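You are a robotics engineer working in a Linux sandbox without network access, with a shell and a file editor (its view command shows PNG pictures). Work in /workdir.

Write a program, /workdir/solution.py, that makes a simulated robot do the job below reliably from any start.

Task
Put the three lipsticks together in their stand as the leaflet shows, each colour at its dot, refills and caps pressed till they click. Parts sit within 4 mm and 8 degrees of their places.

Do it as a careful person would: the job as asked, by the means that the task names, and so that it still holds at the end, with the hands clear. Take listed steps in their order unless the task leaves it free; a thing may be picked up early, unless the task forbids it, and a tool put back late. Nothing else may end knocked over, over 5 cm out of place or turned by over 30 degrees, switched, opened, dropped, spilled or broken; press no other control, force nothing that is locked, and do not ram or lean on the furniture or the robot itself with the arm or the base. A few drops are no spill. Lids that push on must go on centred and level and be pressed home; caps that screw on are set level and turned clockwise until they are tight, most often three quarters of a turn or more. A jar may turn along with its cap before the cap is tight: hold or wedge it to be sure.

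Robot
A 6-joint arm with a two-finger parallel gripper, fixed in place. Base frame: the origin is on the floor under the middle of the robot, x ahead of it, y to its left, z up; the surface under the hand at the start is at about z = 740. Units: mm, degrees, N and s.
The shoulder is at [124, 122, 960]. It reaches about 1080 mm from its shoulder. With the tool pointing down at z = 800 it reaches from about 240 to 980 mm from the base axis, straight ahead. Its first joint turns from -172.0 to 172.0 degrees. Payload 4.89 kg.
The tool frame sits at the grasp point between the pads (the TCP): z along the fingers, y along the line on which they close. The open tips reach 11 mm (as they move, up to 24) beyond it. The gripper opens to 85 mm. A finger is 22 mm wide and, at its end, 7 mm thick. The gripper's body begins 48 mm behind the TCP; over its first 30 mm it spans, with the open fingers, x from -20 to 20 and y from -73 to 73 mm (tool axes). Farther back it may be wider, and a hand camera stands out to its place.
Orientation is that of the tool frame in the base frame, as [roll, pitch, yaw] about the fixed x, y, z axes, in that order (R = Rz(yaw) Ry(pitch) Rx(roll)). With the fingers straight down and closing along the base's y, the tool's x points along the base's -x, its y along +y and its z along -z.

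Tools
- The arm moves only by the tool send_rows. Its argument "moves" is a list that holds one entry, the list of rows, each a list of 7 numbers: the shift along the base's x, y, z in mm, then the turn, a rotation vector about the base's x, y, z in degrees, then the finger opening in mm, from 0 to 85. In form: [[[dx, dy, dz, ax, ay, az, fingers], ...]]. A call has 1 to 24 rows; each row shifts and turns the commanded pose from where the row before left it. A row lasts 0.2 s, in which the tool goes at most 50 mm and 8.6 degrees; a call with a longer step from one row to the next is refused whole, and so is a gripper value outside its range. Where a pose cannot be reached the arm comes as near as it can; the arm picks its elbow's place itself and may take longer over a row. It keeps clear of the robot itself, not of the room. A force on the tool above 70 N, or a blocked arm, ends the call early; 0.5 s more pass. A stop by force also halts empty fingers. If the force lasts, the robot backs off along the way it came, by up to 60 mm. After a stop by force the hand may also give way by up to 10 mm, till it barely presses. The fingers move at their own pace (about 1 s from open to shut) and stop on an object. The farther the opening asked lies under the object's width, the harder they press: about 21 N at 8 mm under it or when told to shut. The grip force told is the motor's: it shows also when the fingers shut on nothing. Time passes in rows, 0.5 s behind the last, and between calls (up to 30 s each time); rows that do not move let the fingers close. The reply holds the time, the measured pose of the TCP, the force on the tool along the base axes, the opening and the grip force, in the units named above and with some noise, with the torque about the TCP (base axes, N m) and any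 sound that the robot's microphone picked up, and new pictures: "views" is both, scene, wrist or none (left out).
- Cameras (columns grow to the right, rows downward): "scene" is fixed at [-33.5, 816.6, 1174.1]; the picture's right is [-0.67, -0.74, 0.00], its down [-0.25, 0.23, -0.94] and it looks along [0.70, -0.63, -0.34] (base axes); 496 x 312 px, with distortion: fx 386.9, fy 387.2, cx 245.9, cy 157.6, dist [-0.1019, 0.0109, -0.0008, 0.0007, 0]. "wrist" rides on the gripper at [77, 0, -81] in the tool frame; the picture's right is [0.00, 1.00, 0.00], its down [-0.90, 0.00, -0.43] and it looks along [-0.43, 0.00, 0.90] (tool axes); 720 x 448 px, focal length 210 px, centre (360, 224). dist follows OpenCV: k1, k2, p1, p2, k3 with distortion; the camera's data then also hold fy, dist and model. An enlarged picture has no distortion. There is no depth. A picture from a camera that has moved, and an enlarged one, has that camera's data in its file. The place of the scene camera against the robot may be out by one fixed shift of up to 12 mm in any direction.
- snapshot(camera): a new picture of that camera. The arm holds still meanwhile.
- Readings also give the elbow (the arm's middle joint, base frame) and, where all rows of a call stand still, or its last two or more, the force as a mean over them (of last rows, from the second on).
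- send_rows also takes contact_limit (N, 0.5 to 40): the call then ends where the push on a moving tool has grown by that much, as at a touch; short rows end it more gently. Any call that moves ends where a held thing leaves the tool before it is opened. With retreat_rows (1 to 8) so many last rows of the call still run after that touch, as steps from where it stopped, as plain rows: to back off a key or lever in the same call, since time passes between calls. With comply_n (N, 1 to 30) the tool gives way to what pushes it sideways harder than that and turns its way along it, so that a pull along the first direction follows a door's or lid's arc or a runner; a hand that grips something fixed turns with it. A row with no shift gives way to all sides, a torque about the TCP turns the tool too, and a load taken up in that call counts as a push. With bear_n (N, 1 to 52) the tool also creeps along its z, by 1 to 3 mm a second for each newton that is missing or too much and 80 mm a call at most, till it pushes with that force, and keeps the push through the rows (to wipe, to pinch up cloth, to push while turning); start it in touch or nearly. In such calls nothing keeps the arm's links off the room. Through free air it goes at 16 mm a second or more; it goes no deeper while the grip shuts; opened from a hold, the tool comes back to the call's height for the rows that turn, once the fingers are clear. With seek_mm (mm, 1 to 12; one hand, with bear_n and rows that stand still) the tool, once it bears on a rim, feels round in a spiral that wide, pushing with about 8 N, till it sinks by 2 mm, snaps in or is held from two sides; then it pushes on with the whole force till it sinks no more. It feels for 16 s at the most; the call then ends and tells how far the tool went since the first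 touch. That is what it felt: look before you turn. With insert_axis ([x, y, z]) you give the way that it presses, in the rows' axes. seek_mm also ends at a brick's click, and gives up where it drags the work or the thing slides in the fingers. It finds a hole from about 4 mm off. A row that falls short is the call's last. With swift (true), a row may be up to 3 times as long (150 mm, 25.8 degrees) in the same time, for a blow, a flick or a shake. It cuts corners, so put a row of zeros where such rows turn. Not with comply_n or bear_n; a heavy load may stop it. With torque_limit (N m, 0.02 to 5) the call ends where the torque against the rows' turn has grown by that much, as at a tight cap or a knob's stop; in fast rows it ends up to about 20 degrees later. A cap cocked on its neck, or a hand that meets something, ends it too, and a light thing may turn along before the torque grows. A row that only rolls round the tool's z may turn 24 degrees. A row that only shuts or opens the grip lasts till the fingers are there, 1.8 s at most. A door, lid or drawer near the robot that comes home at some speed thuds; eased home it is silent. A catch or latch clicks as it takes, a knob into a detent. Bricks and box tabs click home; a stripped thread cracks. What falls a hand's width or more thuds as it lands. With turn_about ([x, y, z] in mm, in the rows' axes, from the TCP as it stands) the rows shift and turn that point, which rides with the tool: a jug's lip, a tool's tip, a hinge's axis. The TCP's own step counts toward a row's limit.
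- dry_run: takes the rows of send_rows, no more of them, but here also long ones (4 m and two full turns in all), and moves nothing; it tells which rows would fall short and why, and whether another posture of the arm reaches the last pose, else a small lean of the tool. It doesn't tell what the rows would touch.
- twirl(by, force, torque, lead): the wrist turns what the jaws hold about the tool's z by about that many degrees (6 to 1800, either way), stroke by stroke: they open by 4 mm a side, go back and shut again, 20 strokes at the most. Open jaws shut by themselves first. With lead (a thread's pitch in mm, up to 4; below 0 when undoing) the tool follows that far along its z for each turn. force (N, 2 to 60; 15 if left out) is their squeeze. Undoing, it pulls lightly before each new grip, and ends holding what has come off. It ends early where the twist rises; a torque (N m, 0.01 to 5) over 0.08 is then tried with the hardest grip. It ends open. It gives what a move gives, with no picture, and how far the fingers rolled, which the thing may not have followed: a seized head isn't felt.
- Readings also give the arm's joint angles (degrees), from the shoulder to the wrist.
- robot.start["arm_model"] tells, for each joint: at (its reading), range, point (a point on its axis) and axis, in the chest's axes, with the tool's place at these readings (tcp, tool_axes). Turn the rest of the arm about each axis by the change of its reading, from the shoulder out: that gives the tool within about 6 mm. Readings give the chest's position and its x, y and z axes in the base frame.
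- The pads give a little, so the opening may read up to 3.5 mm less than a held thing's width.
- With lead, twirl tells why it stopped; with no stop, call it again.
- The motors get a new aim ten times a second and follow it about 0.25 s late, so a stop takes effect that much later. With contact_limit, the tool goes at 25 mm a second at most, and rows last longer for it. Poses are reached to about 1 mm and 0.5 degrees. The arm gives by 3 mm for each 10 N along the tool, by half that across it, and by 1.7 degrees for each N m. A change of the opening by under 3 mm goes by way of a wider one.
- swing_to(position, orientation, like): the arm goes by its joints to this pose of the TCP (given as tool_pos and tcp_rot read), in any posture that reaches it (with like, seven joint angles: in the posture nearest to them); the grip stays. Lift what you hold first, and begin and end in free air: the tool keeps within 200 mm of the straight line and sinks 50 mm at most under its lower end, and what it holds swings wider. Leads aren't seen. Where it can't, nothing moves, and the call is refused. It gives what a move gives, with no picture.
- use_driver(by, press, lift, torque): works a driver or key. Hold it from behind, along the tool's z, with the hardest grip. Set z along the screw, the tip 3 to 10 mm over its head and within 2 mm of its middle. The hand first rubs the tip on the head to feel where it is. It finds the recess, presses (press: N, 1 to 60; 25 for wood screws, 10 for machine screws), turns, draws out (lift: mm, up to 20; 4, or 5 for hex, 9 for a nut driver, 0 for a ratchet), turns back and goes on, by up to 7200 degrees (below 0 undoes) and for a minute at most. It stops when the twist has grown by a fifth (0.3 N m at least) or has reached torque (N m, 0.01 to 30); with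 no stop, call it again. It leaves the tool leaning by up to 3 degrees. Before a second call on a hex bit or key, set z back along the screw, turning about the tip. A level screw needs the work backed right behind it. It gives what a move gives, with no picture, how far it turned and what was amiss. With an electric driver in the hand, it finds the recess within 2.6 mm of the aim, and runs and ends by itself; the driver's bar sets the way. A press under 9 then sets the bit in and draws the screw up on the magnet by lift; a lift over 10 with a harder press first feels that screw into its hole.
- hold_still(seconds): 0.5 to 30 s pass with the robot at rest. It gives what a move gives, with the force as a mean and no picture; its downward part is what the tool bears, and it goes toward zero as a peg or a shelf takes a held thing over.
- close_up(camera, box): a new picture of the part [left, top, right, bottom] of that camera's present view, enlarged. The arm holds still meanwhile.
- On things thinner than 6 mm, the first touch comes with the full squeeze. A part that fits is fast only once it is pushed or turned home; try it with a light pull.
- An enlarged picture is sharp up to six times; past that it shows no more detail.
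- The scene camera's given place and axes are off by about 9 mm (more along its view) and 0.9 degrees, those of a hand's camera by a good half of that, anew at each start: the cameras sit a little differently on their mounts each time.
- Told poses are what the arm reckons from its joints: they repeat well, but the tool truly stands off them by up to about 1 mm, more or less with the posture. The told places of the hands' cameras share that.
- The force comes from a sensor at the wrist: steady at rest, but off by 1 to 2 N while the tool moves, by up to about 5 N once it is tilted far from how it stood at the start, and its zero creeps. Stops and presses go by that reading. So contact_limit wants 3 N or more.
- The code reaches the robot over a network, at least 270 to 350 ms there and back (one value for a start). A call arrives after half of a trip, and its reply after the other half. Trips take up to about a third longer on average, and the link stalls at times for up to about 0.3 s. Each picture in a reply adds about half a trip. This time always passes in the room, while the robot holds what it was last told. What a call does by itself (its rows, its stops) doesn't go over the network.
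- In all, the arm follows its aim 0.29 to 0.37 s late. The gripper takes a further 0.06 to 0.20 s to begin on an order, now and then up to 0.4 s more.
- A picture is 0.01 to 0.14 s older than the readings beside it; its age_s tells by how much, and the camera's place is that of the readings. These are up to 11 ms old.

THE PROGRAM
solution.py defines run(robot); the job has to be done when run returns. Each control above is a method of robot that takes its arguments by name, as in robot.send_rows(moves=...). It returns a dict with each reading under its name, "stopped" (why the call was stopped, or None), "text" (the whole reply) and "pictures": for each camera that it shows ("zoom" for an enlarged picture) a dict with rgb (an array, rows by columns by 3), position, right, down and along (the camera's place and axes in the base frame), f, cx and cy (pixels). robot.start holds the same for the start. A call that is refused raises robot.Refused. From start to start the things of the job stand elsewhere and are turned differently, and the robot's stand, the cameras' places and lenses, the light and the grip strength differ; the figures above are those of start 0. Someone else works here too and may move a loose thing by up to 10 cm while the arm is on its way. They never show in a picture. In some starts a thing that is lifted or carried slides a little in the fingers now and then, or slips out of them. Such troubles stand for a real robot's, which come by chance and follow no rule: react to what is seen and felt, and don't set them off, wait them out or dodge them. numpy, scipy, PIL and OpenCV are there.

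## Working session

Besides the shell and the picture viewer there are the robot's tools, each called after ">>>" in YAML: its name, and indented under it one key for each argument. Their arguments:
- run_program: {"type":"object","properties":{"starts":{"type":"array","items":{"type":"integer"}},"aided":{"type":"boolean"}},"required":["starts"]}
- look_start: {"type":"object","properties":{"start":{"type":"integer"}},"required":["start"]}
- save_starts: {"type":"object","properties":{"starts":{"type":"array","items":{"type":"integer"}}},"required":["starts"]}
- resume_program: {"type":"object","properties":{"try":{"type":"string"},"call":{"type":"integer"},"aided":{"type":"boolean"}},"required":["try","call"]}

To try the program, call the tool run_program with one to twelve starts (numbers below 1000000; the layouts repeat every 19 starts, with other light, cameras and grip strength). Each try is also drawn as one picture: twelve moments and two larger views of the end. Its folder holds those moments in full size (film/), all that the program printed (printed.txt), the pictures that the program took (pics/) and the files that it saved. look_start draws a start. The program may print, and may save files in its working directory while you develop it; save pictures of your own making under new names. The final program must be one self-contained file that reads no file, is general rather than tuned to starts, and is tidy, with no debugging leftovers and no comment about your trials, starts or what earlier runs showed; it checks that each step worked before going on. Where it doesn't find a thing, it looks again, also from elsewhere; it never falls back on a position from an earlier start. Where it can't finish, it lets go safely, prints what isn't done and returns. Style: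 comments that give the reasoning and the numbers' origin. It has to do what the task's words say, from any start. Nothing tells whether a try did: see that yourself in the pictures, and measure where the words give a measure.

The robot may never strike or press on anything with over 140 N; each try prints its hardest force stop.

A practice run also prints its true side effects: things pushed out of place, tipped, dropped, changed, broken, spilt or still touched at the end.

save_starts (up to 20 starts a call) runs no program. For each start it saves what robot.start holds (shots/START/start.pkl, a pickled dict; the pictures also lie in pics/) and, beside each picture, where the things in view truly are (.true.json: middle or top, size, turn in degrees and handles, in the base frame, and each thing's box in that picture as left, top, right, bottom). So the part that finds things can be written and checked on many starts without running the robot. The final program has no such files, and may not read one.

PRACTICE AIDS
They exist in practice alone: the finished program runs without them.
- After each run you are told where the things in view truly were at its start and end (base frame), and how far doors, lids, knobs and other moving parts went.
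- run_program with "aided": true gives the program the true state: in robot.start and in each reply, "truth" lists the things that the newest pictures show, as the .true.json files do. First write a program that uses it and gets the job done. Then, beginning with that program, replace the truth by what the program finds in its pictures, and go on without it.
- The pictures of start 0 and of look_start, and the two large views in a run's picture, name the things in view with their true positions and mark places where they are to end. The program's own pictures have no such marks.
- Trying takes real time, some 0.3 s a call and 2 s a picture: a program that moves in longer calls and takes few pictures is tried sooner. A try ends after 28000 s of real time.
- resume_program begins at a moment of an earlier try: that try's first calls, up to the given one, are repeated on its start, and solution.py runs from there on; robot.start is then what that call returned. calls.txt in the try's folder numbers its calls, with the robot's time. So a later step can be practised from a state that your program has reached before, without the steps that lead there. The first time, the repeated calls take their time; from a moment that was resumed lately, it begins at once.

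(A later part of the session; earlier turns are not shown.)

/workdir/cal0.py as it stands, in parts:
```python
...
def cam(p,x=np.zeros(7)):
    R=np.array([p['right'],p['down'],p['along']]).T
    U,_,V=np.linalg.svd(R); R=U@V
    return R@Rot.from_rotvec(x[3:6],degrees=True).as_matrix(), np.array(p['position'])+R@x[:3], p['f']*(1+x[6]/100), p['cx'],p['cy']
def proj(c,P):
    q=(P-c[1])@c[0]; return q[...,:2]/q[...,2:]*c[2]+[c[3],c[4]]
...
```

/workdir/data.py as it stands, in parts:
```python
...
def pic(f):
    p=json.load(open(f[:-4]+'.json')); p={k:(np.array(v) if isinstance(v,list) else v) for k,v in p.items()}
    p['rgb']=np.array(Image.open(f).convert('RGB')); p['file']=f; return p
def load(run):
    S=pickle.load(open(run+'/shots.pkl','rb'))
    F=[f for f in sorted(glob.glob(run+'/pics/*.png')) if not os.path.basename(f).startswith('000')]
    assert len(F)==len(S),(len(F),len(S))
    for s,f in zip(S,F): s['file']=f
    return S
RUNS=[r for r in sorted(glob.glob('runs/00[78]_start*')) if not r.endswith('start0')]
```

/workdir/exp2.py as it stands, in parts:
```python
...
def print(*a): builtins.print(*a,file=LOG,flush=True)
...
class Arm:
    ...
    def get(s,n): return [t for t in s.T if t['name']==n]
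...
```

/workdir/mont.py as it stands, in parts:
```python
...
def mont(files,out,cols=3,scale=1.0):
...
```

```bash
cd /workdir; ls; cat exp2.py; cat data.py
```

```text
cal0.py
cal1.py
calib.pkl
data.py
exp1.py
exp2.py
meas.py
mont.py
pics
runs
sheet.py
shots
solution.py
start0
t.py
t2.py
v
x006.npy
import numpy as np, pickle
from scipy.spatial.transform import Rotation as Rot
import builtins
LOG=open('log.txt','w')
def print(*a): builtins.print(*a,file=LOG,flush=True)
DOWN=np.diag([-1.,1,-1]); BASE=np.array([60.,0])
def Rz(d): return Rot.from_euler('z',d,degrees=True).as_matrix()
def tool(yaw,lean=0): return Rz(yaw)@Rot.from_euler('y',-lean,degrees=True).as_matrix()@DOWN
def azi(p): return np.degrees(np.arctan2(p[1]-BASE[1],p[0]-BASE[0]))
def reach(p,R):
    a=R[:,2]; W=np.array(p)-242*a-[60,0,960]; r=np.hypot(*W[:2]); j1=np.arctan2(W[1],W[0])-np.arcsin(134/r)
    n=np.array([-np.sin(j1),np.cos(j1),0]); z5=np.cross(a,n); z5/=np.linalg.norm(z5)
    return np.linalg.norm(W-134*n-100*z5)
def box(x,y,z,d=6):
    g=[np.linspace(a,b,int((b-a)/d)+2) for a,b in (x,y,z)]
    return np.stack(np.meshgrid(*g),-1).reshape(-1,3)
def handpts(o):
    return np.vstack([box((-11,11),(-o/2-14,o/2+14),(-15,23)),box((-20,20),(-o/2-33,o/2+33),(-80,-15),10),box((-42,42),(-42,42),(-200,-75),20),box((55,99),(-22,22),(-115,-62),11)])
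class Arm:
    def __init__(s,robot):
        s.robot=robot; s.take(robot.start); s.grip=85; s.shots=[]; s.T=[]; s.truth(robot.start)
    def truth(s,r):
        for t in r.get('truth') or []:
            same=[u for u in s.T if u['name']==t['name']]
            if t['name']=='clear cap':
                d=[np.linalg.norm(np.subtract(u['centre'],t['centre'])) for u in same]
                if len(same)<3 and (not d or min(d)>15): s.T.append(t); continue
                held=[u for u in same if u.get('held')]
                u=same[int(np.argmin(d))] if min(d)<5 or not held else held[0]
            elif not same: s.T.append(t); continue
            else: u=same[0]
            if not u.get('held') and np.linalg.norm(np.subtract(u['centre'],t['centre']))>3: print('## MOVED',t['name'],u['centre'],t['centre'],t['tilt'],'tcp',s.pos,s.r['clock'])
            u.update(t)
    def take(s,r):
        s.r=r; s.pos=np.array(r['tool_pos']); s.R=Rot.from_euler('xyz',r['tcp_rot'],degrees=True).as_matrix(); return r
    def rows(s,rows,tag='',**k):
        r=s.take(s.robot.send_rows(moves=[[list(map(float,x)) for x in rows]],views='none',**k))
        print(tag,r['clock'],r['tool_pos'],r['tcp_rot'],'F',r['wrist_force'],'o',r['opening'],r['grip_force'],r.get('heard',''),r['stopped'] or '')
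        return r
    def move(s,pos,R=None,grip=None,step=45,tag='',still=1,**k):
        if grip is not None: s.grip=grip
        d=np.array(pos,float)-s.pos
        a=np.zeros(3) if R is None else Rot.from_matrix(R@s.R.T).as_rotvec(degrees=True)
        n=max(1,int(np.ceil(max(np.linalg.norm(d)/step,np.linalg.norm(a)/8.4))))
        rows=[[*(d/n),*(a/n),s.grip]]*n+[[0]*6+[s.grip]]*still
        for i in range(0,len(rows),24):
            r=s.rows(rows[i:i+24],tag+str(np.round(pos,1)),**k)
            if r['stopped']: break
        return r
    def hand(s,o):
        s.grip=o; return s.rows([[0]*6+[o]],'hand')
    def box(s,b,tag):
        r=s.robot.close_up(camera='wrist',box=[float(x) for x in b]) if b is not None else s.robot.snapshot(camera='wrist')
        s.truth(r); s.shots.append(dict(tag=tag,pos=s.pos,R=s.R,opening=s.r['opening'],truth=r.get('truth'),T=[dict(t) for t in s.T])); return r
    def zoom(s,pt,half,tag=''):
        Rc=s.R@np.array([[0,1,0],[-.9026,0,-.4305],[-.4305,0,.9026]]).T; pc=s.pos+s.R@[77,0,-81]
        q=Rc.T@(np.array(pt)-pc); u,v=np.array([360,224])+209.5*q[:2]/q[2]; h=max(224/6,209.5*half/q[2]); w=h*720/448
        u=np.clip(u,w,720-w); v=np.clip(v,h,448-h)
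        return s.box([u-w,v-h,u+w,v+h],tag)
    def get(s,n): return [t for t in s.T if t['name']==n]
    def clear(s,P,skip):
        best=99
        for t in s.T:
            if any(t is k for k in skip): continue
            q=(P-t['centre'])@Rz(t['yaw']); h=np.array(t['size'])/2
            if 'leaflet' in t['name']:
                face=-((q[:,1]+h[1])*.82-(q[:,2]+h[2])*.57)
                d=np.max([np.abs(q[:,0])-h[0],face,q[:,2]-h[2]],0)
            elif h[0]<15: d=np.maximum(np.hypot(q[:,0],q[:,1])-h[0],q[:,2]-h[2])
            elif 'stand' in t['name']: d=(np.abs(q)-h).max(1)+6
            else: continue
            best=min(best,d.min())
        return best
    def plan(s,pt,up,o,skip,leans=(0,10,15,20,25,30)):
        H=handpts(o); out=[]
        for lean in leans:
            for dy in range(-90,91,15):
                R=tool(azi(pt)+dy,lean); p=pt-up*R[:,2]
                if max(reach(p,R),reach(p+[0,0,100],R))>805: continue
                c=s.clear(p+H@R.T,skip); out.append((min(c,12)-abs(dy)/45-lean/5,c,dy,lean,R))
        b=max(out,key=lambda x:x[0]); print('plan',np.round(b[1:4],1)); return b[4],b[3]
def run(robot):
    A=Arm(robot)
    try: job(A)
    finally: pickle.dump(A.shots,open('shots.pkl','wb'))
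def job(A):
    A.move([*A.pos[:2],1080]); A.move(A.pos,tool(azi(A.pos),25)); A.box(None,'pano')
    c=np.array(A.get('lipstick stand')[0]['centre'])
    A.move([*c[:2],1070],tool(azi(c),10)); A.box(None,'centre')
    if not A.get('lipstick leaflet'):
        A.move([*c[:2],1150],tool(azi(c),40)); A.box(None,'centre2')
    L=A.get('lipstick leaflet')[0]; yaw=L['yaw']+90; foot=np.array(L['centre'])-Rz(yaw)@[96.5,0,0]
    for side in (-230,0,230):
        p=foot+Rz(yaw)@[-210,side,0]; p[2]=1050; R=tool(yaw,0)
        while reach(p,R)>800: p[:2]-=(p[:2]-BASE)*.02
        A.move(p,R); A.box([0,40,360,264],'survey'); A.box([360,40,720,264],'survey')
    st=A.get('lipstick stand')[0]; c=np.array(st['centre']); c[2]=764; a=azi(c)
    for dy,off in ((0,(0,0,200)),(-75,(-30,0,130)),(0,(-40,90,130)),(0,(-40,-90,130)),(75,(-30,0,130)),(0,(20,0,130))):
        A.move(c+Rz(a)@off,tool(a+dy),85); A.zoom(c,70,'cal')
    done=[]
    for kind,H,tip,seat,mouth in (('lipstick case',36,22,748,764),('refill',66,33,756,784),('cap',45,24,784.5,822)):
      for k,col in ((1,'purple'),(0,'orange'),(-1,'red')):
        t=A.get(col+' '+kind)[0] if kind!='cap' else [t for t in A.get('clear cap') if not t.get('done')][0]
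        print('=====',col,kind)
        for att in range(4):
            f=np.array(t['centre']); f[2]=t['foot_top_z'][0]; g=f+[0,0,tip]
            R,lean=A.plan(g+[0,0,0],23,40,[t]); p=g-23*R[:,2]+[0,0,lean*.1]
            A.move([*p[:2],890],R,40); A.zoom(f+[0,0,H/2],45,'hover '+t['name'])
            if t['tilt']>20: print('## LYING',t); return
            if np.linalg.norm(t['centre'][:2]-f[:2])>2: continue
            A.move(p+[0,0,H-tip+10]); A.zoom(f+[0,0,H/2],40,'near '+t['name'])
            if np.linalg.norm(t['centre'][:2]-f[:2])>2: A.move([*p[:2],890]); continue
            r=A.move(p,contact_limit=4,step=5); A.box(None,'around') if r['stopped'] else None
            if r['stopped']: print('## BUMP'); A.move([*p[:2],890]); continue
            r=A.hand(0)
            if r['opening']<10: print('## MISSED'); A.hand(40); A.move([*p[:2],890]); A.box(None,'missed'); continue
            t['held']=True; inh=A.R.T@(f-A.pos)
            A.move(A.pos+[0,0,840-f[2]]); 
            hole=lambda: np.array([*st['centre'][:2],0])+Rz(st['yaw'])@[55*k,4,0]
            tgt=lambda: hole() if kind=='lipstick case' else np.array([*A.get(col+' lipstick case')[0]['centre'][:2],0])
            R2,_=A.plan(tgt()+[0,0,seat+tip],23,36,[t,*A.get(col+' lipstick case'),*A.get(col+' refill')],leans=(lean,))
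            if A.r['opening']>10: A.move(tgt()+[0,0,840]-R2@inh,R2)
            if A.r['opening']>10: A.move(tgt()+[0,0,mouth+18]-R2@inh,R2)
            A.zoom(A.pos+A.R@inh+[0,0,5],48,'over '+t['name'])
            if A.r['opening']<10:
                print('## LOST'); A.move(A.pos+[0,0,100],None,85); A.box(None,'lost'); print(t); t['held']=False; continue
            now=np.array(t['centre'])-[0,0,H/2]; dev=now-(A.pos+A.R@inh); print('in hand dev',np.round(A.R.T@dev,1),t['tilt'])
            if np.linalg.norm(dev)>2 or t['tilt']>1: print('## SLID',np.round(A.R.T@dev,1),t['tilt']); inh=A.R.T@(now-A.pos)
            q=tgt()+[0,0,mouth+3]-R2@inh; A.move(q); A.move(q)
            r=A.move(tgt()+[0,0,seat-3]-R2@inh,contact_limit=8,step=3,tag='ins')
            print('## result',col,kind,np.round((A.pos+A.R@inh)[2]-seat,1),r.get('heard'))
            A.hand(36); A.move([*A.pos[:2],890]); A.zoom(tgt()+[0,0,seat+H/2],45,'done '+t['name']); t['held']=False; t['done']=True
            break
    A.move([*c[:2],930],None,85); A.zoom(c+[0,0,30],90,'end')
import pickle, glob, json, numpy as np, os
from PIL import Image
def pic(f):
    p=json.load(open(f[:-4]+'.json')); p={k:(np.array(v) if isinstance(v,list) else v) for k,v in p.items()}
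    p['rgb']=np.array(Image.open(f).convert('RGB')); p['file']=f; return p
def load(run):
    S=pickle.load(open(run+'/shots.pkl','rb'))
    F=[f for f in sorted(glob.glob(run+'/pics/*.png')) if not os.path.basename(f).startswith('000')]
    assert len(F)==len(S),(len(F),len(S))
    for s,f in zip(S,F): s['file']=f
    return S
RUNS=[r for r in sorted(glob.glob('runs/00[78]_start*')) if not r.endswith('start0')]
```

```bash
cd /workdir; cat cal0.py; cat cal1.py; cat mont.py; ls runs; ls shots/0 shots/0/pics; cat shots/0/pics/*wrist*.true.json | head -c 3500
```

```text
import pickle, numpy as np, cv2
from scipy.spatial.transform import Rotation as Rot
from scipy.optimize import least_squares
from scipy import ndimage as ndi
S=pickle.load(open('runs/006_start1/shots.pkl','rb'))
def cam(p,x=np.zeros(7)):
    R=np.array([p['right'],p['down'],p['along']]).T
    U,_,V=np.linalg.svd(R); R=U@V
    return R@Rot.from_rotvec(x[3:6],degrees=True).as_matrix(), np.array(p['position'])+R@x[:3], p['f']*(1+x[6]/100), p['cx'],p['cy']
def proj(c,P):
    q=(P-c[1])@c[0]; return q[...,:2]/q[...,2:]*c[2]+[c[3],c[4]]
def bp(c,uv,z):
    d=np.concatenate([(uv-[c[3],c[4]])/c[2],np.ones(uv.shape[:-1]+(1,))],-1)@c[0].T
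    return c[1]+d*((z-c[1][2])/d[...,2:])
if __name__=='__main__':
  for s in S[:8]:
    p=s['pic']; print(s['tag'],np.round(s['R'].T@(p['position']-s['pos']),2),p['f'],p['cx'],p['cy'])
  obs=[]
  for s in S[:6]:
    p=s['pic']; c=cam(p); im=p['rgb'].astype(np.float32)
    r,g,b=im.transpose(2,0,1)+1
    o=[]
    for k,m in enumerate(((g/r<.33)&(b/r<.4),(g/r>.38)&(g/r<.56)&(b/r<.3),(b/g>1.4)&(b/r>.7))):
        lab,n=ndi.label(ndi.binary_opening(m,iterations=2)); best=None
        want=proj(c,np.array([575,199,764.])+Rot.from_euler('z',-79,degrees=True).apply([55*(k-1),-22,0]))
        cs=np.array(ndi.center_of_mass(m,lab,range(1,n+1)))[:,::-1]; j=np.argmin(np.linalg.norm(cs-want,axis=1))
        c0=bp(c,cs[j],764)
        res=[]
        for off,r0 in ((0,7),(26,12)):
            cc=c0+Rot.from_euler('z',-79,degrees=True).apply([0,off,0])
            for it in range(3):
                a=np.linspace(0,2*np.pi,72,endpoint=False); rr=np.arange(r0-1.5,r0+1.5,.05)
                P=cc+np.stack([np.cos(a),np.sin(a),0*a],1)[:,None]*rr[None,:,None]
                uv=proj(c,P).astype(np.float32)-.5
                pr=cv2.remap(cv2.GaussianBlur(im,(0,0),.8),uv[...,0],uv[...,1],cv2.INTER_CUBIC)
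                gr=np.linalg.norm(ndi.gaussian_filter1d(pr,3,axis=1,order=1),axis=2); e=rr[gr.argmax(1)]
                f=least_squares(lambda x:e-x[2]-x[0]*np.cos(a)-x[1]*np.sin(a),[0,0,r0],loss='cauchy',f_scale=.15).x
                cc=cc+[f[0],f[1],0]
            res.append(proj(c,cc)); print(k,off,np.round(cc,2),round(f[2],2),end=' | ')
        o.append(res[0]); print()
    obs.append(np.array(o))
  def resid(x,freef):
    out=[]
    y=x[:7].copy(); y[6]*=freef
    for s,o in zip(S,obs):
        c=cam(s['pic'],y); out.append((proj(c,x[7:].reshape(3,3))-o).ravel()/c[2]*np.linalg.norm(c[1]-x[10:13]))
    return np.concatenate(out+[[x[6]*1e-3]])
  for freef in (1,0):
    x0=np.r_[np.zeros(7),np.tile([575,199,764.],3)]
    f=least_squares(resid,x0,args=(freef,)); print(np.round(f.x[:7],2),np.round(f.x[7:].reshape(3,3),2),np.round(f.fun[:-1].reshape(6,6),2),sep='\n')
  np.save('x006.npy',f.x[:7])
  def resid2(x):
    out=[]; y=np.r_[x[:6],0]
    D=np.array([x[6],x[7],764])+Rot.from_euler('z',x[8],degrees=True).apply([[55*(k-1),-22,0] for k in range(3)])
    for s,o in zip(S,obs):
        c=cam(s['pic'],y); out.append((proj(c,D)-o).ravel()/c[2]*np.linalg.norm(c[1]-D[1])/.15)
    return np.concatenate(out+[x[:3]/4,x[3:6]/.4])
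  f=least_squares(resid2,np.r_[np.zeros(6),575,199,-79]); print(np.round(f.x,2),np.round(f.fun[:-6].reshape(6,6)*.15,2),sep='\n')
  np.save('x006.npy',np.r_[f.x[:6],0])
from cal0 import cam,proj,bp
from data import *
import cv2
from scipy.spatial.transform import Rotation as Rot
from scipy.optimize import least_squares
from scipy import ndimage as ndi
def circ(p,c,cc,r0,w=1.5,n=4):
    im=cv2.GaussianBlur(p['rgb'].astype(np.float32),(0,0),.8); cc=np.array(cc,float)
    for it in range(n):
        a=np.linspace(0,2*np.pi,72,endpoint=False); rr=np.arange(r0-w,r0+w,.03)
        P=cc+np.stack([np.cos(a),np.sin(a),0*a],1)[:,None]*rr[None,:,None]
        uv=proj(c,P).astype(np.float32)-.5
        pr=cv2.remap(im,uv[...,0],uv[...,1],cv2.INTER_CUBIC)
        gr=np.linalg.norm(ndi.gaussian_filter1d(pr,4,axis=1,order=1),axis=2); e=rr[gr.argmax(1)]
        f=least_squares(lambda x:e-x[2]-x[0]*np.cos(a)-x[1]*np.sin(a),[0,0,r0],loss='cauchy',f_scale=.15).x
        cc=cc+[f[0],f[1],0]
    return cc,f[2]
def calib(run):
    S=[s for s in load(run) if s['tag']=='cal']; st=[t for t in S[0]['T'] if 'stand' in t['name']][0]
    obs=[];P=[]
    for s in S:
        p=pic(s['file']); c=cam(p); im=cv2.GaussianBlur(p['rgb'].astype(np.float32),(0,0),1); o=[]
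        L=np.log(im+6); m=(np.abs(L[...,0]-L[...,1])>.42)|(L[...,2]-L[...,1]>.2)
        lab,n=ndi.label(ndi.binary_opening(m,iterations=3)); cs=np.array(ndi.center_of_mass(m,lab,range(1,n+1)))[:,::-1]
        for k in range(3):
            want=proj(c,np.array([*st['centre'][:2],764.])+Rot.from_euler('z',st['yaw'],degrees=True).apply([55*(k-1),-22,0]))
            j=np.argmin(np.linalg.norm(cs-want,axis=1)); cc,r=circ(p,c,bp(c,cs[j],764),7); o.append(proj(c,cc))
        obs.append(np.array(o)); P.append(p)
    def resid(x,fixed=True):
        out=[]; y=np.r_[x[:6],0]
        D=np.array([x[6],x[7],764+x[9]])+Rot.from_euler('z',x[8],degrees=True).apply([[(55+x[10])*(k-1),-22,0] for k in range(3)])
        for p,o in zip(P,obs):
            c=cam(p,y); out.append((proj(c,D)-o).ravel()/c[2]*np.linalg.norm(c[1]-D[1])/.15)
        return np.concatenate(out+[x[:3]/4,x[3:6]/.5,[x[9]*100,x[10]*(100 if fixed else .01)]])
    x0=np.r_[np.zeros(6),st['centre'][:2],st['yaw'],0,0]
    f=least_squares(resid,x0,loss='soft_l1'); g=least_squares(resid,x0,args=(False,),loss='soft_l1')
    r=f.fun[:-8]*.15
    print(run[-7:],f.x[:6].round(2),'stand',(f.x[6:9]-x0[6:9]).round(2),'rms',r.std().round(2),np.abs(r).max().round(2),'pitch',g.x[10].round(2),(g.x[:6]-f.x[:6]).round(1))
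    return np.r_[f.x[:6],0],f.x[6:9]
if __name__=='__main__':
    pickle.dump({r:calib(r) for r in RUNS+['runs/012_start1']},open('calib.pkl','wb'))
import sys
from PIL import Image, ImageDraw
def mont(files,out,cols=3,scale=1.0):
    ims=[]
    for f in files:
        im=Image.open(f).convert('RGB')
        if scale!=1: im=im.resize((int(im.width*scale),int(im.height*scale)),Image.LANCZOS)
        ImageDraw.Draw(im).text((3,3),'/'.join(f.split('/')[-3:]),fill=(255,0,0)); ims.append(im)
    w=max(i.width for i in ims);h=max(i.height for i in ims)
    S=Image.new('RGB',(w*cols,h*((len(ims)+cols-1)//cols)))
    for i,im in enumerate(ims): S.paste(im,(w*(i%cols),h*(i//cols)))
    S.save(out)
if __name__=='__main__':
    mont(sys.argv[4:],sys.argv[1],int(sys.argv[2]),float(sys.argv[3]))
002_start1
003_start1
004_start1
005_start1
006_start1
007_start2
007_start7
008_start0
008_start10
008_start14
008_start17
008_start3
008_start4
008_start5
008_start6
012_start1
shots/0:
pics
start.pkl

shots/0/pics:
000_scene.json
000_scene.png
000_scene.true.json
000_wrist.json
000_wrist.png
000_wrist.true.json
{"time_s": 0.0, "things": [{"name": "lipstick stand", "centre": [524.0, 246.0, 752.0], "size": [180.0, 70.0, 24.0], "yaw": 24.0, "tilt": 0, "foot_top_z": [740.0, 764.0], "box": [516, 129, 575, 241]}, {"name": "red lipstick case", "centre": [581.0, -105.0, 758.0], "size": [22.0, 22.0, 36.0], "yaw": 40.0, "tilt": 0, "foot_top_z": [740.0, 776.0], "box": [340, 212, 353, 231]}, {"name": "orange lipstick case", "centre": [523.0, 93.0, 758.0], "size": [22.0, 22.0, 36.0], "yaw": 169.0, "tilt": 0, "foot_top_z": [740.0, 776.0], "box": [451, 182, 473, 200]}, {"name": "purple lipstick case", "centre": [763.0, 189.0, 758.0], "size": [22.0, 22.0, 36.0], "yaw": 153.0, "tilt": 0, "foot_top_z": [740.0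, 776.0]}, {"name": "red refill", "centre": [719.0, 534.0, 777.0], "size": [16.0, 16.0, 66.0], "yaw": 82.0, "tilt": 0, "foot_top_z": [744.0, 810.0], "box": [645, 277, 684, 299]}, {"name": "clear cap", "centre": [508.0, 502.0, 762.0], "size": [22.0, 22.0, 45.0], "yaw": 15.0, "tilt": 0, "foot_top_z": [740.0, 785.0], "box": [681, 173, 720, 192]}, {"name": "orange refill", "centre": [711.0, 474.0, 777.0], "size": [16.0, 16.0, 66.0], "yaw": 82.0, "tilt": 0, "foot_top_z": [744.0, 810.0], "box": [619, 274, 655, 296]}, {"name": "clear cap", "centre": [509.0, 404.0, 762.0], "size": [22.0, 22.0, 45.0], "yaw": 75.0, "tilt": 0, "foot_top_z": [740.0, 785.0], "box": [627, 173, 675, 193]}, {"name": "purple refill", "centre": [727.0, 593.0, 777.0], "size": [16.0, 16.0, 66.0], "yaw": 82.0, "tilt": 0, "foot_top_z": [744.0, 810.0], "box": [671, 280, 712, 302]}, {"name": "clear cap", "centre": [688.0, 39.0, 766.0], "size": [22.0, 22.0, 45.0], "yaw": -105.0, "tilt": 0, "foot_top_z": [744.0, 789.0], "box": [411, 260, 428, 283]}, {"name": "lipstick case tray", "centre": [647.0, 37.0, 745.0], "size": [200.0, 170.0, 10.0], "yaw": -84.0, "tilt": 0, "foot_top_z": [740.0, 750.0], "box": [365, 204, 473, 286]}]}
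```

View /workdir/start0/pics/000_scene.png

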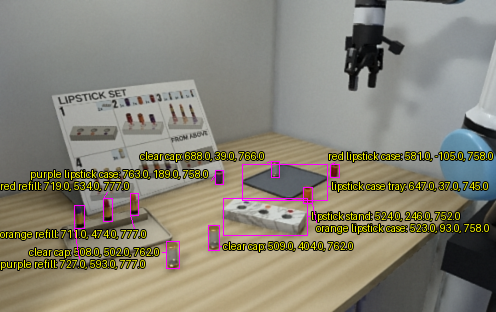

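View /workdir/start0/pics/000_wrist.png

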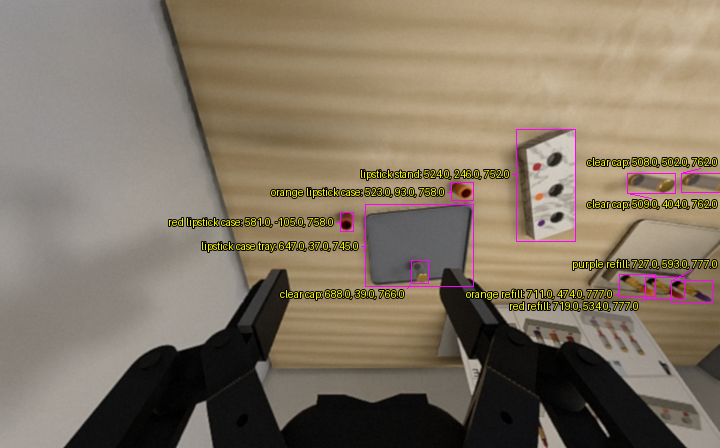

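```bash
cd /workdir; python3 - <<'E'
from data import *
from mont import mont
S=load('runs/008_start3')
print([s['tag'] for s in S])
mont([s['file'] for s in S if s['tag'] in('pano','centre','survey')],'v/a.png',2,1.0)
E
```

```text
['pano', 'centre', 'survey', 'survey', 'survey', 'survey', 'survey', 'survey', 'cal', 'cal', 'cal', 'cal', 'cal', 'cal', 'hover purple lipstick case', 'near purple lipstick case', 'over purple lipstick case', 'done purple lipstick case', 'hover orange lipstick case', 'near orange lipstick case', 'over orange lipstick case', 'done orange lipstick case', 'hover red lipstick case', 'near red lipstick case', 'over red lipstick case', 'done red lipstick case', 'hover purple refill', 'near purple refill', 'over purple refill', 'done purple refill', 'hover orange refill', 'near orange refill', 'over orange refill', 'done orange refill', 'hover red refill', 'near red refill', 'over red refill', 'done red refill', 'hover clear cap', 'near clear cap', 'over clear cap', 'done clear cap', 'hover clear cap', 'near clear cap', 'over clear cap', 'done clear cap', 'hover clear cap', 'near clear cap', 'over clear cap', 'done clear cap', 'end']
```

View /workdir/v/a.png

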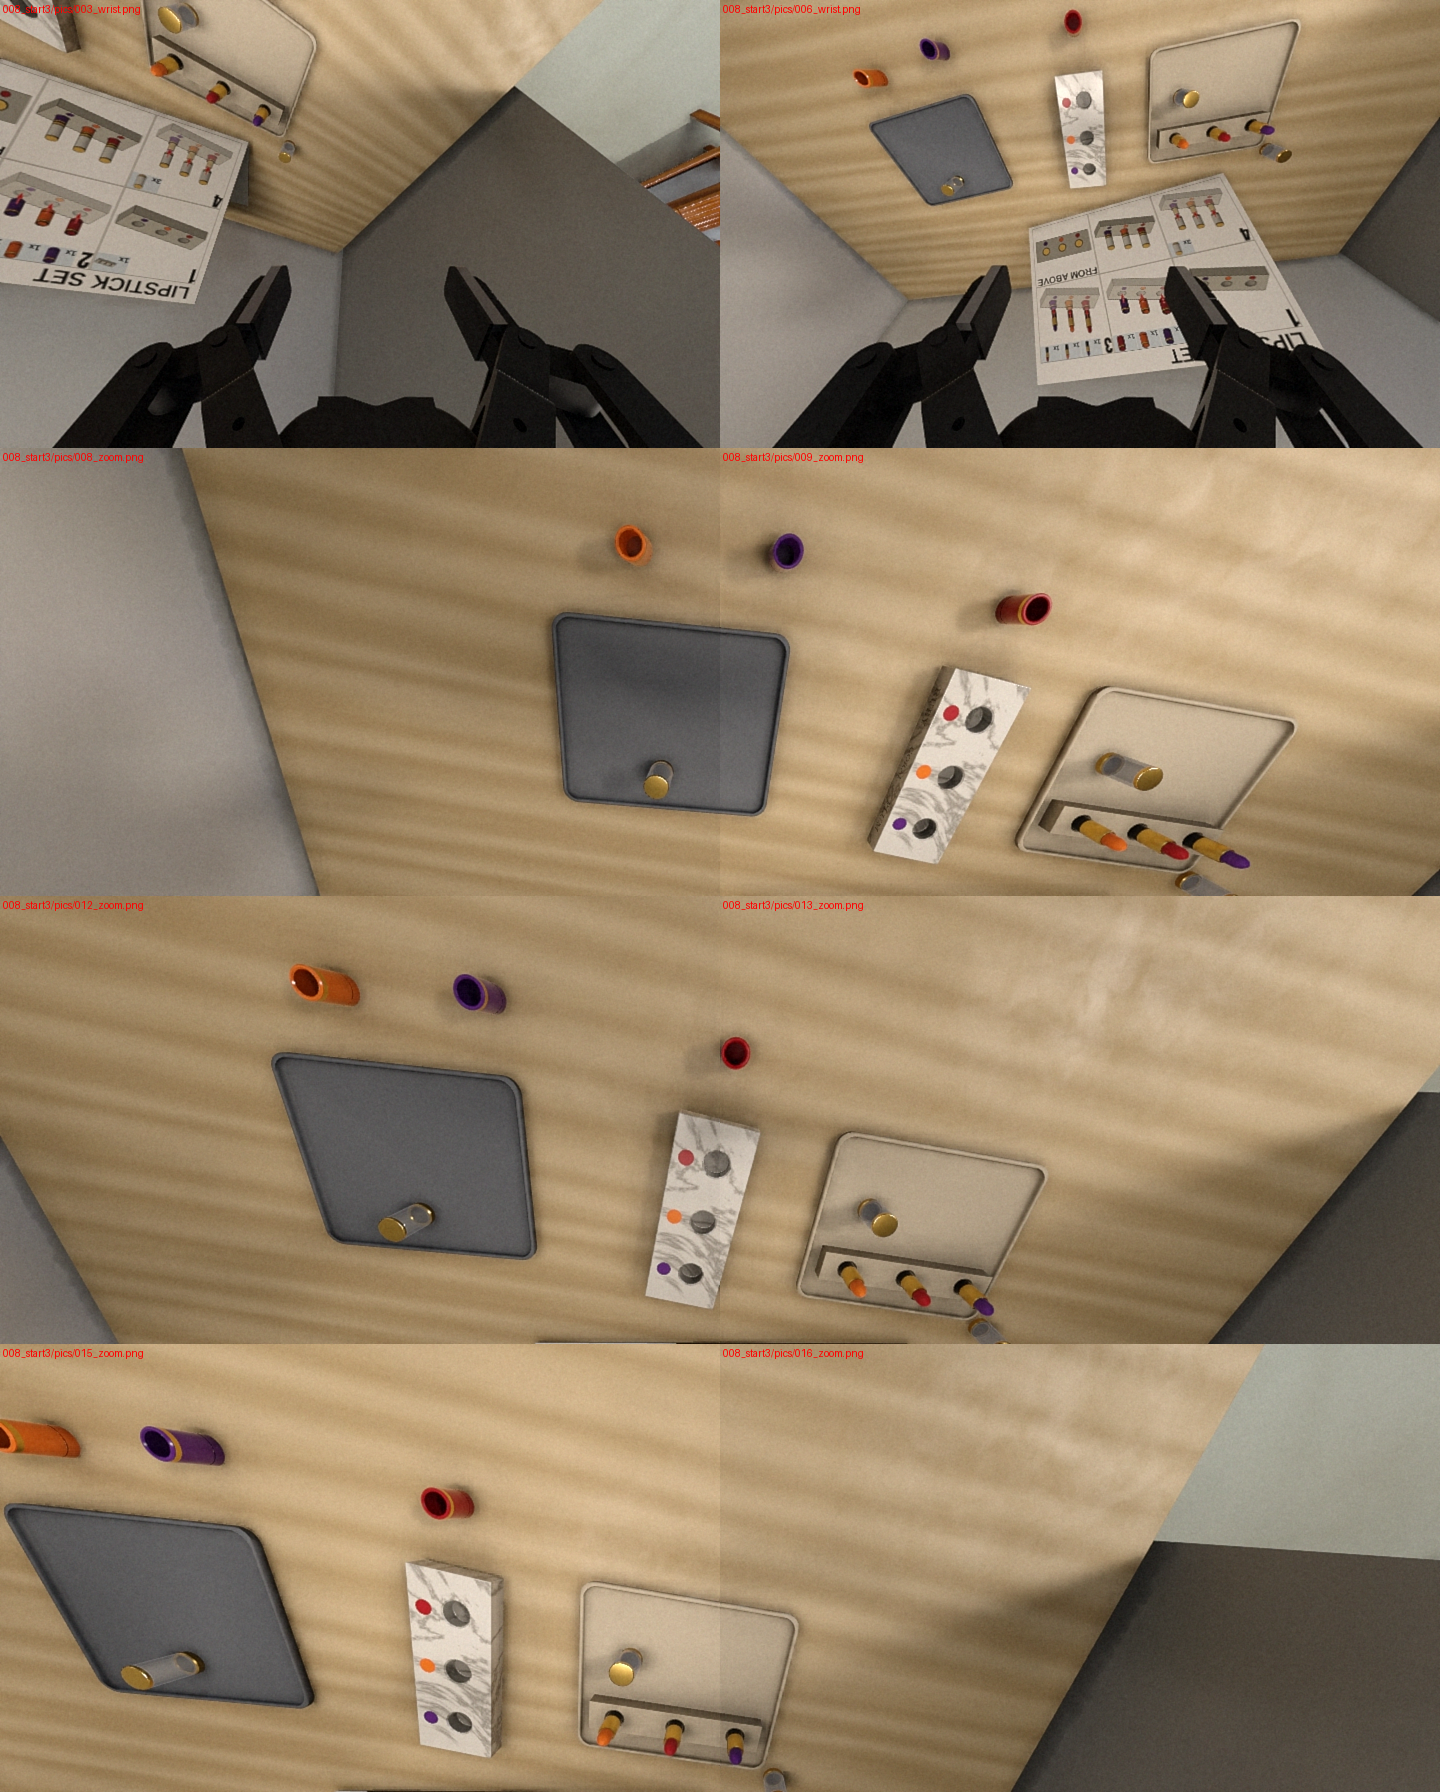

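```bash
cd /workdir; cat > t.py <<'E'
import pickle, numpy as np
from data import *
from cal0 import cam,proj
from scipy.spatial.transform import Rotation as Rot
keys=set()
for s in range(79):
    st=pickle.load(open(f'shots/{s}/start.pkl','rb'))
    for c,p in st['pictures'].items(): keys.add((c,p['rgb'].shape,p.get('model'),tuple(sorted(p)), round(p['f']) if c=='wrist' else 0))
print(keys)
cal=pickle.load(open('calib.pkl','rb'))
rng=np.random.default_rng(0)
for run in RUNS:
    S=load(run); X,sp=cal[run]; out=[]; outL=[]; outW=[]
    for s in S:
        if s['tag'] not in ('centre','survey','cal','end'): continue
        p=pic(s['file']); c=cam(p,X); L=np.log(p['rgb'].astype(float)+6)
        def med(P):
            uv=proj(c,P).astype(int); ok=(uv[:,0]>0)&(uv[:,0]<719)&(uv[:,1]>0)&(uv[:,1]<447)
            if ok.mean()<.7: return None
            v=L[uv[ok,1],uv[ok,0]]; return np.median(v[:,0]-v[:,1]),np.median(v[:,1]-v[:,2])
        m=med(np.array([*sp[:2],764])+Rot.from_euler('z',sp[2],degrees=True).apply(np.c_[rng.uniform(-85,85,900),rng.uniform(18,32,900),np.zeros(900)]))
        if m: out.append(m)
        if s['tag']=='centre':
            l=[t for t in s['T'] if 'leaflet' in t['name']]
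            if l:
                l=l[0]; u=rng.uniform(5,100,900)
                outL=med(np.array(l['centre'])+Rot.from_euler('z',l['yaw'],degrees=True).apply(np.c_[rng.uniform(-200,200,900),-96+u*.56,-132+u*.83]))
        if s['tag']=='survey':
            a=(L[...,0]-L[...,1]);b=L[...,1]-L[...,2]; outW.append((np.median(a),np.median(b)))
    print(run,'marble',np.mean(out,0).round(2),np.std(out,0).round(3),'paper',np.round(outL,2) if outL else None,'wood',np.median(outW,0).round(2))
E
python3 t.py; python3 - <<'E'
import json,glob
for s in range(19):
    T={}
    for f in glob.glob(f'/workdir/shots/{s}/pics/*.true.json'):
        for t in json.load(open(f))['things']:
            if 'leaflet' in t['name']: T[f[-15:-10]]=t
    print(s,list(T),[(t['centre'],t['size'],t['yaw'],t['tilt']) for t in list(T.values())[:1]])
E
```

```text
{('scene', (312, 496, 3), 'radial', ('age_s', 'along', 'cx', 'cy', 'dist', 'down', 'f', 'fy', 'model', 'position', 'rgb', 'right'), 0), ('wrist', (448, 720, 3), None, ('age_s', 'along', 'cx', 'cy', 'down', 'f', 'position', 'rgb', 'right'), 210)}
runs/007_start2 marble [0.05 0.08] [0.005 0.003] paper [0.06 0.1 ] wood [0.12 0.23]
runs/007_start7 marble [0.05 0.1 ] [0.007 0.006] paper [0.07 0.13] wood [0.14 0.29]
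runs/008_start10 marble [0.02 0.05] [0.004 0.004] paper [0.04 0.09] wood [0.11 0.23]
runs/008_start14 marble [0.08 0.06] [0.005 0.002] paper [0.09 0.06] wood [0.16 0.23]
runs/008_start17 marble [0.1  0.18] [0.013 0.017] paper [0.11 0.19] wood [0.16 0.35]
runs/008_start3 marble [0.07 0.08] [0.003 0.002] paper [0.08 0.1 ] wood [0.15 0.26]
runs/008_start4 marble [0.03 0.08] [0.007 0.007] paper [0.03 0.06] wood [0.12 0.26]
runs/008_start5 marble [0.04 0.06] [0.008 0.008] paper [0.03 0.04] wood [0.13 0.24]
runs/008_start6 marble [0.11 0.13] [0.007 0.007] paper [0.11 0.14] wood [0.17 0.28]
0 [] []
1 ['wrist', 'scene'] [([847.0, 180.0, 873.0], [420.0, 193.0, 265.0], -92.0, 0)]
2 [] []
3 [] []
4 [] []
5 [] []
6 [] []
7 [] []
8 [] []
9 ['wrist', 'scene'] [([832.0, 231.0, 873.0], [420.0, 193.0, 265.0], -83.0, 0)]
10 ['wrist', 'scene'] [([670.0, 720.0, 873.0], [420.0, 193.0, 265.0], -37.0, 0)]
11 [] []
12 [] []
13 [] []
14 [] []
15 ['wrist', 'scene'] [([828.0, 210.0, 873.0], [420.0, 193.0, 265.0], -94.0, 0)]
16 [] []
17 [] []
18 [] []
```

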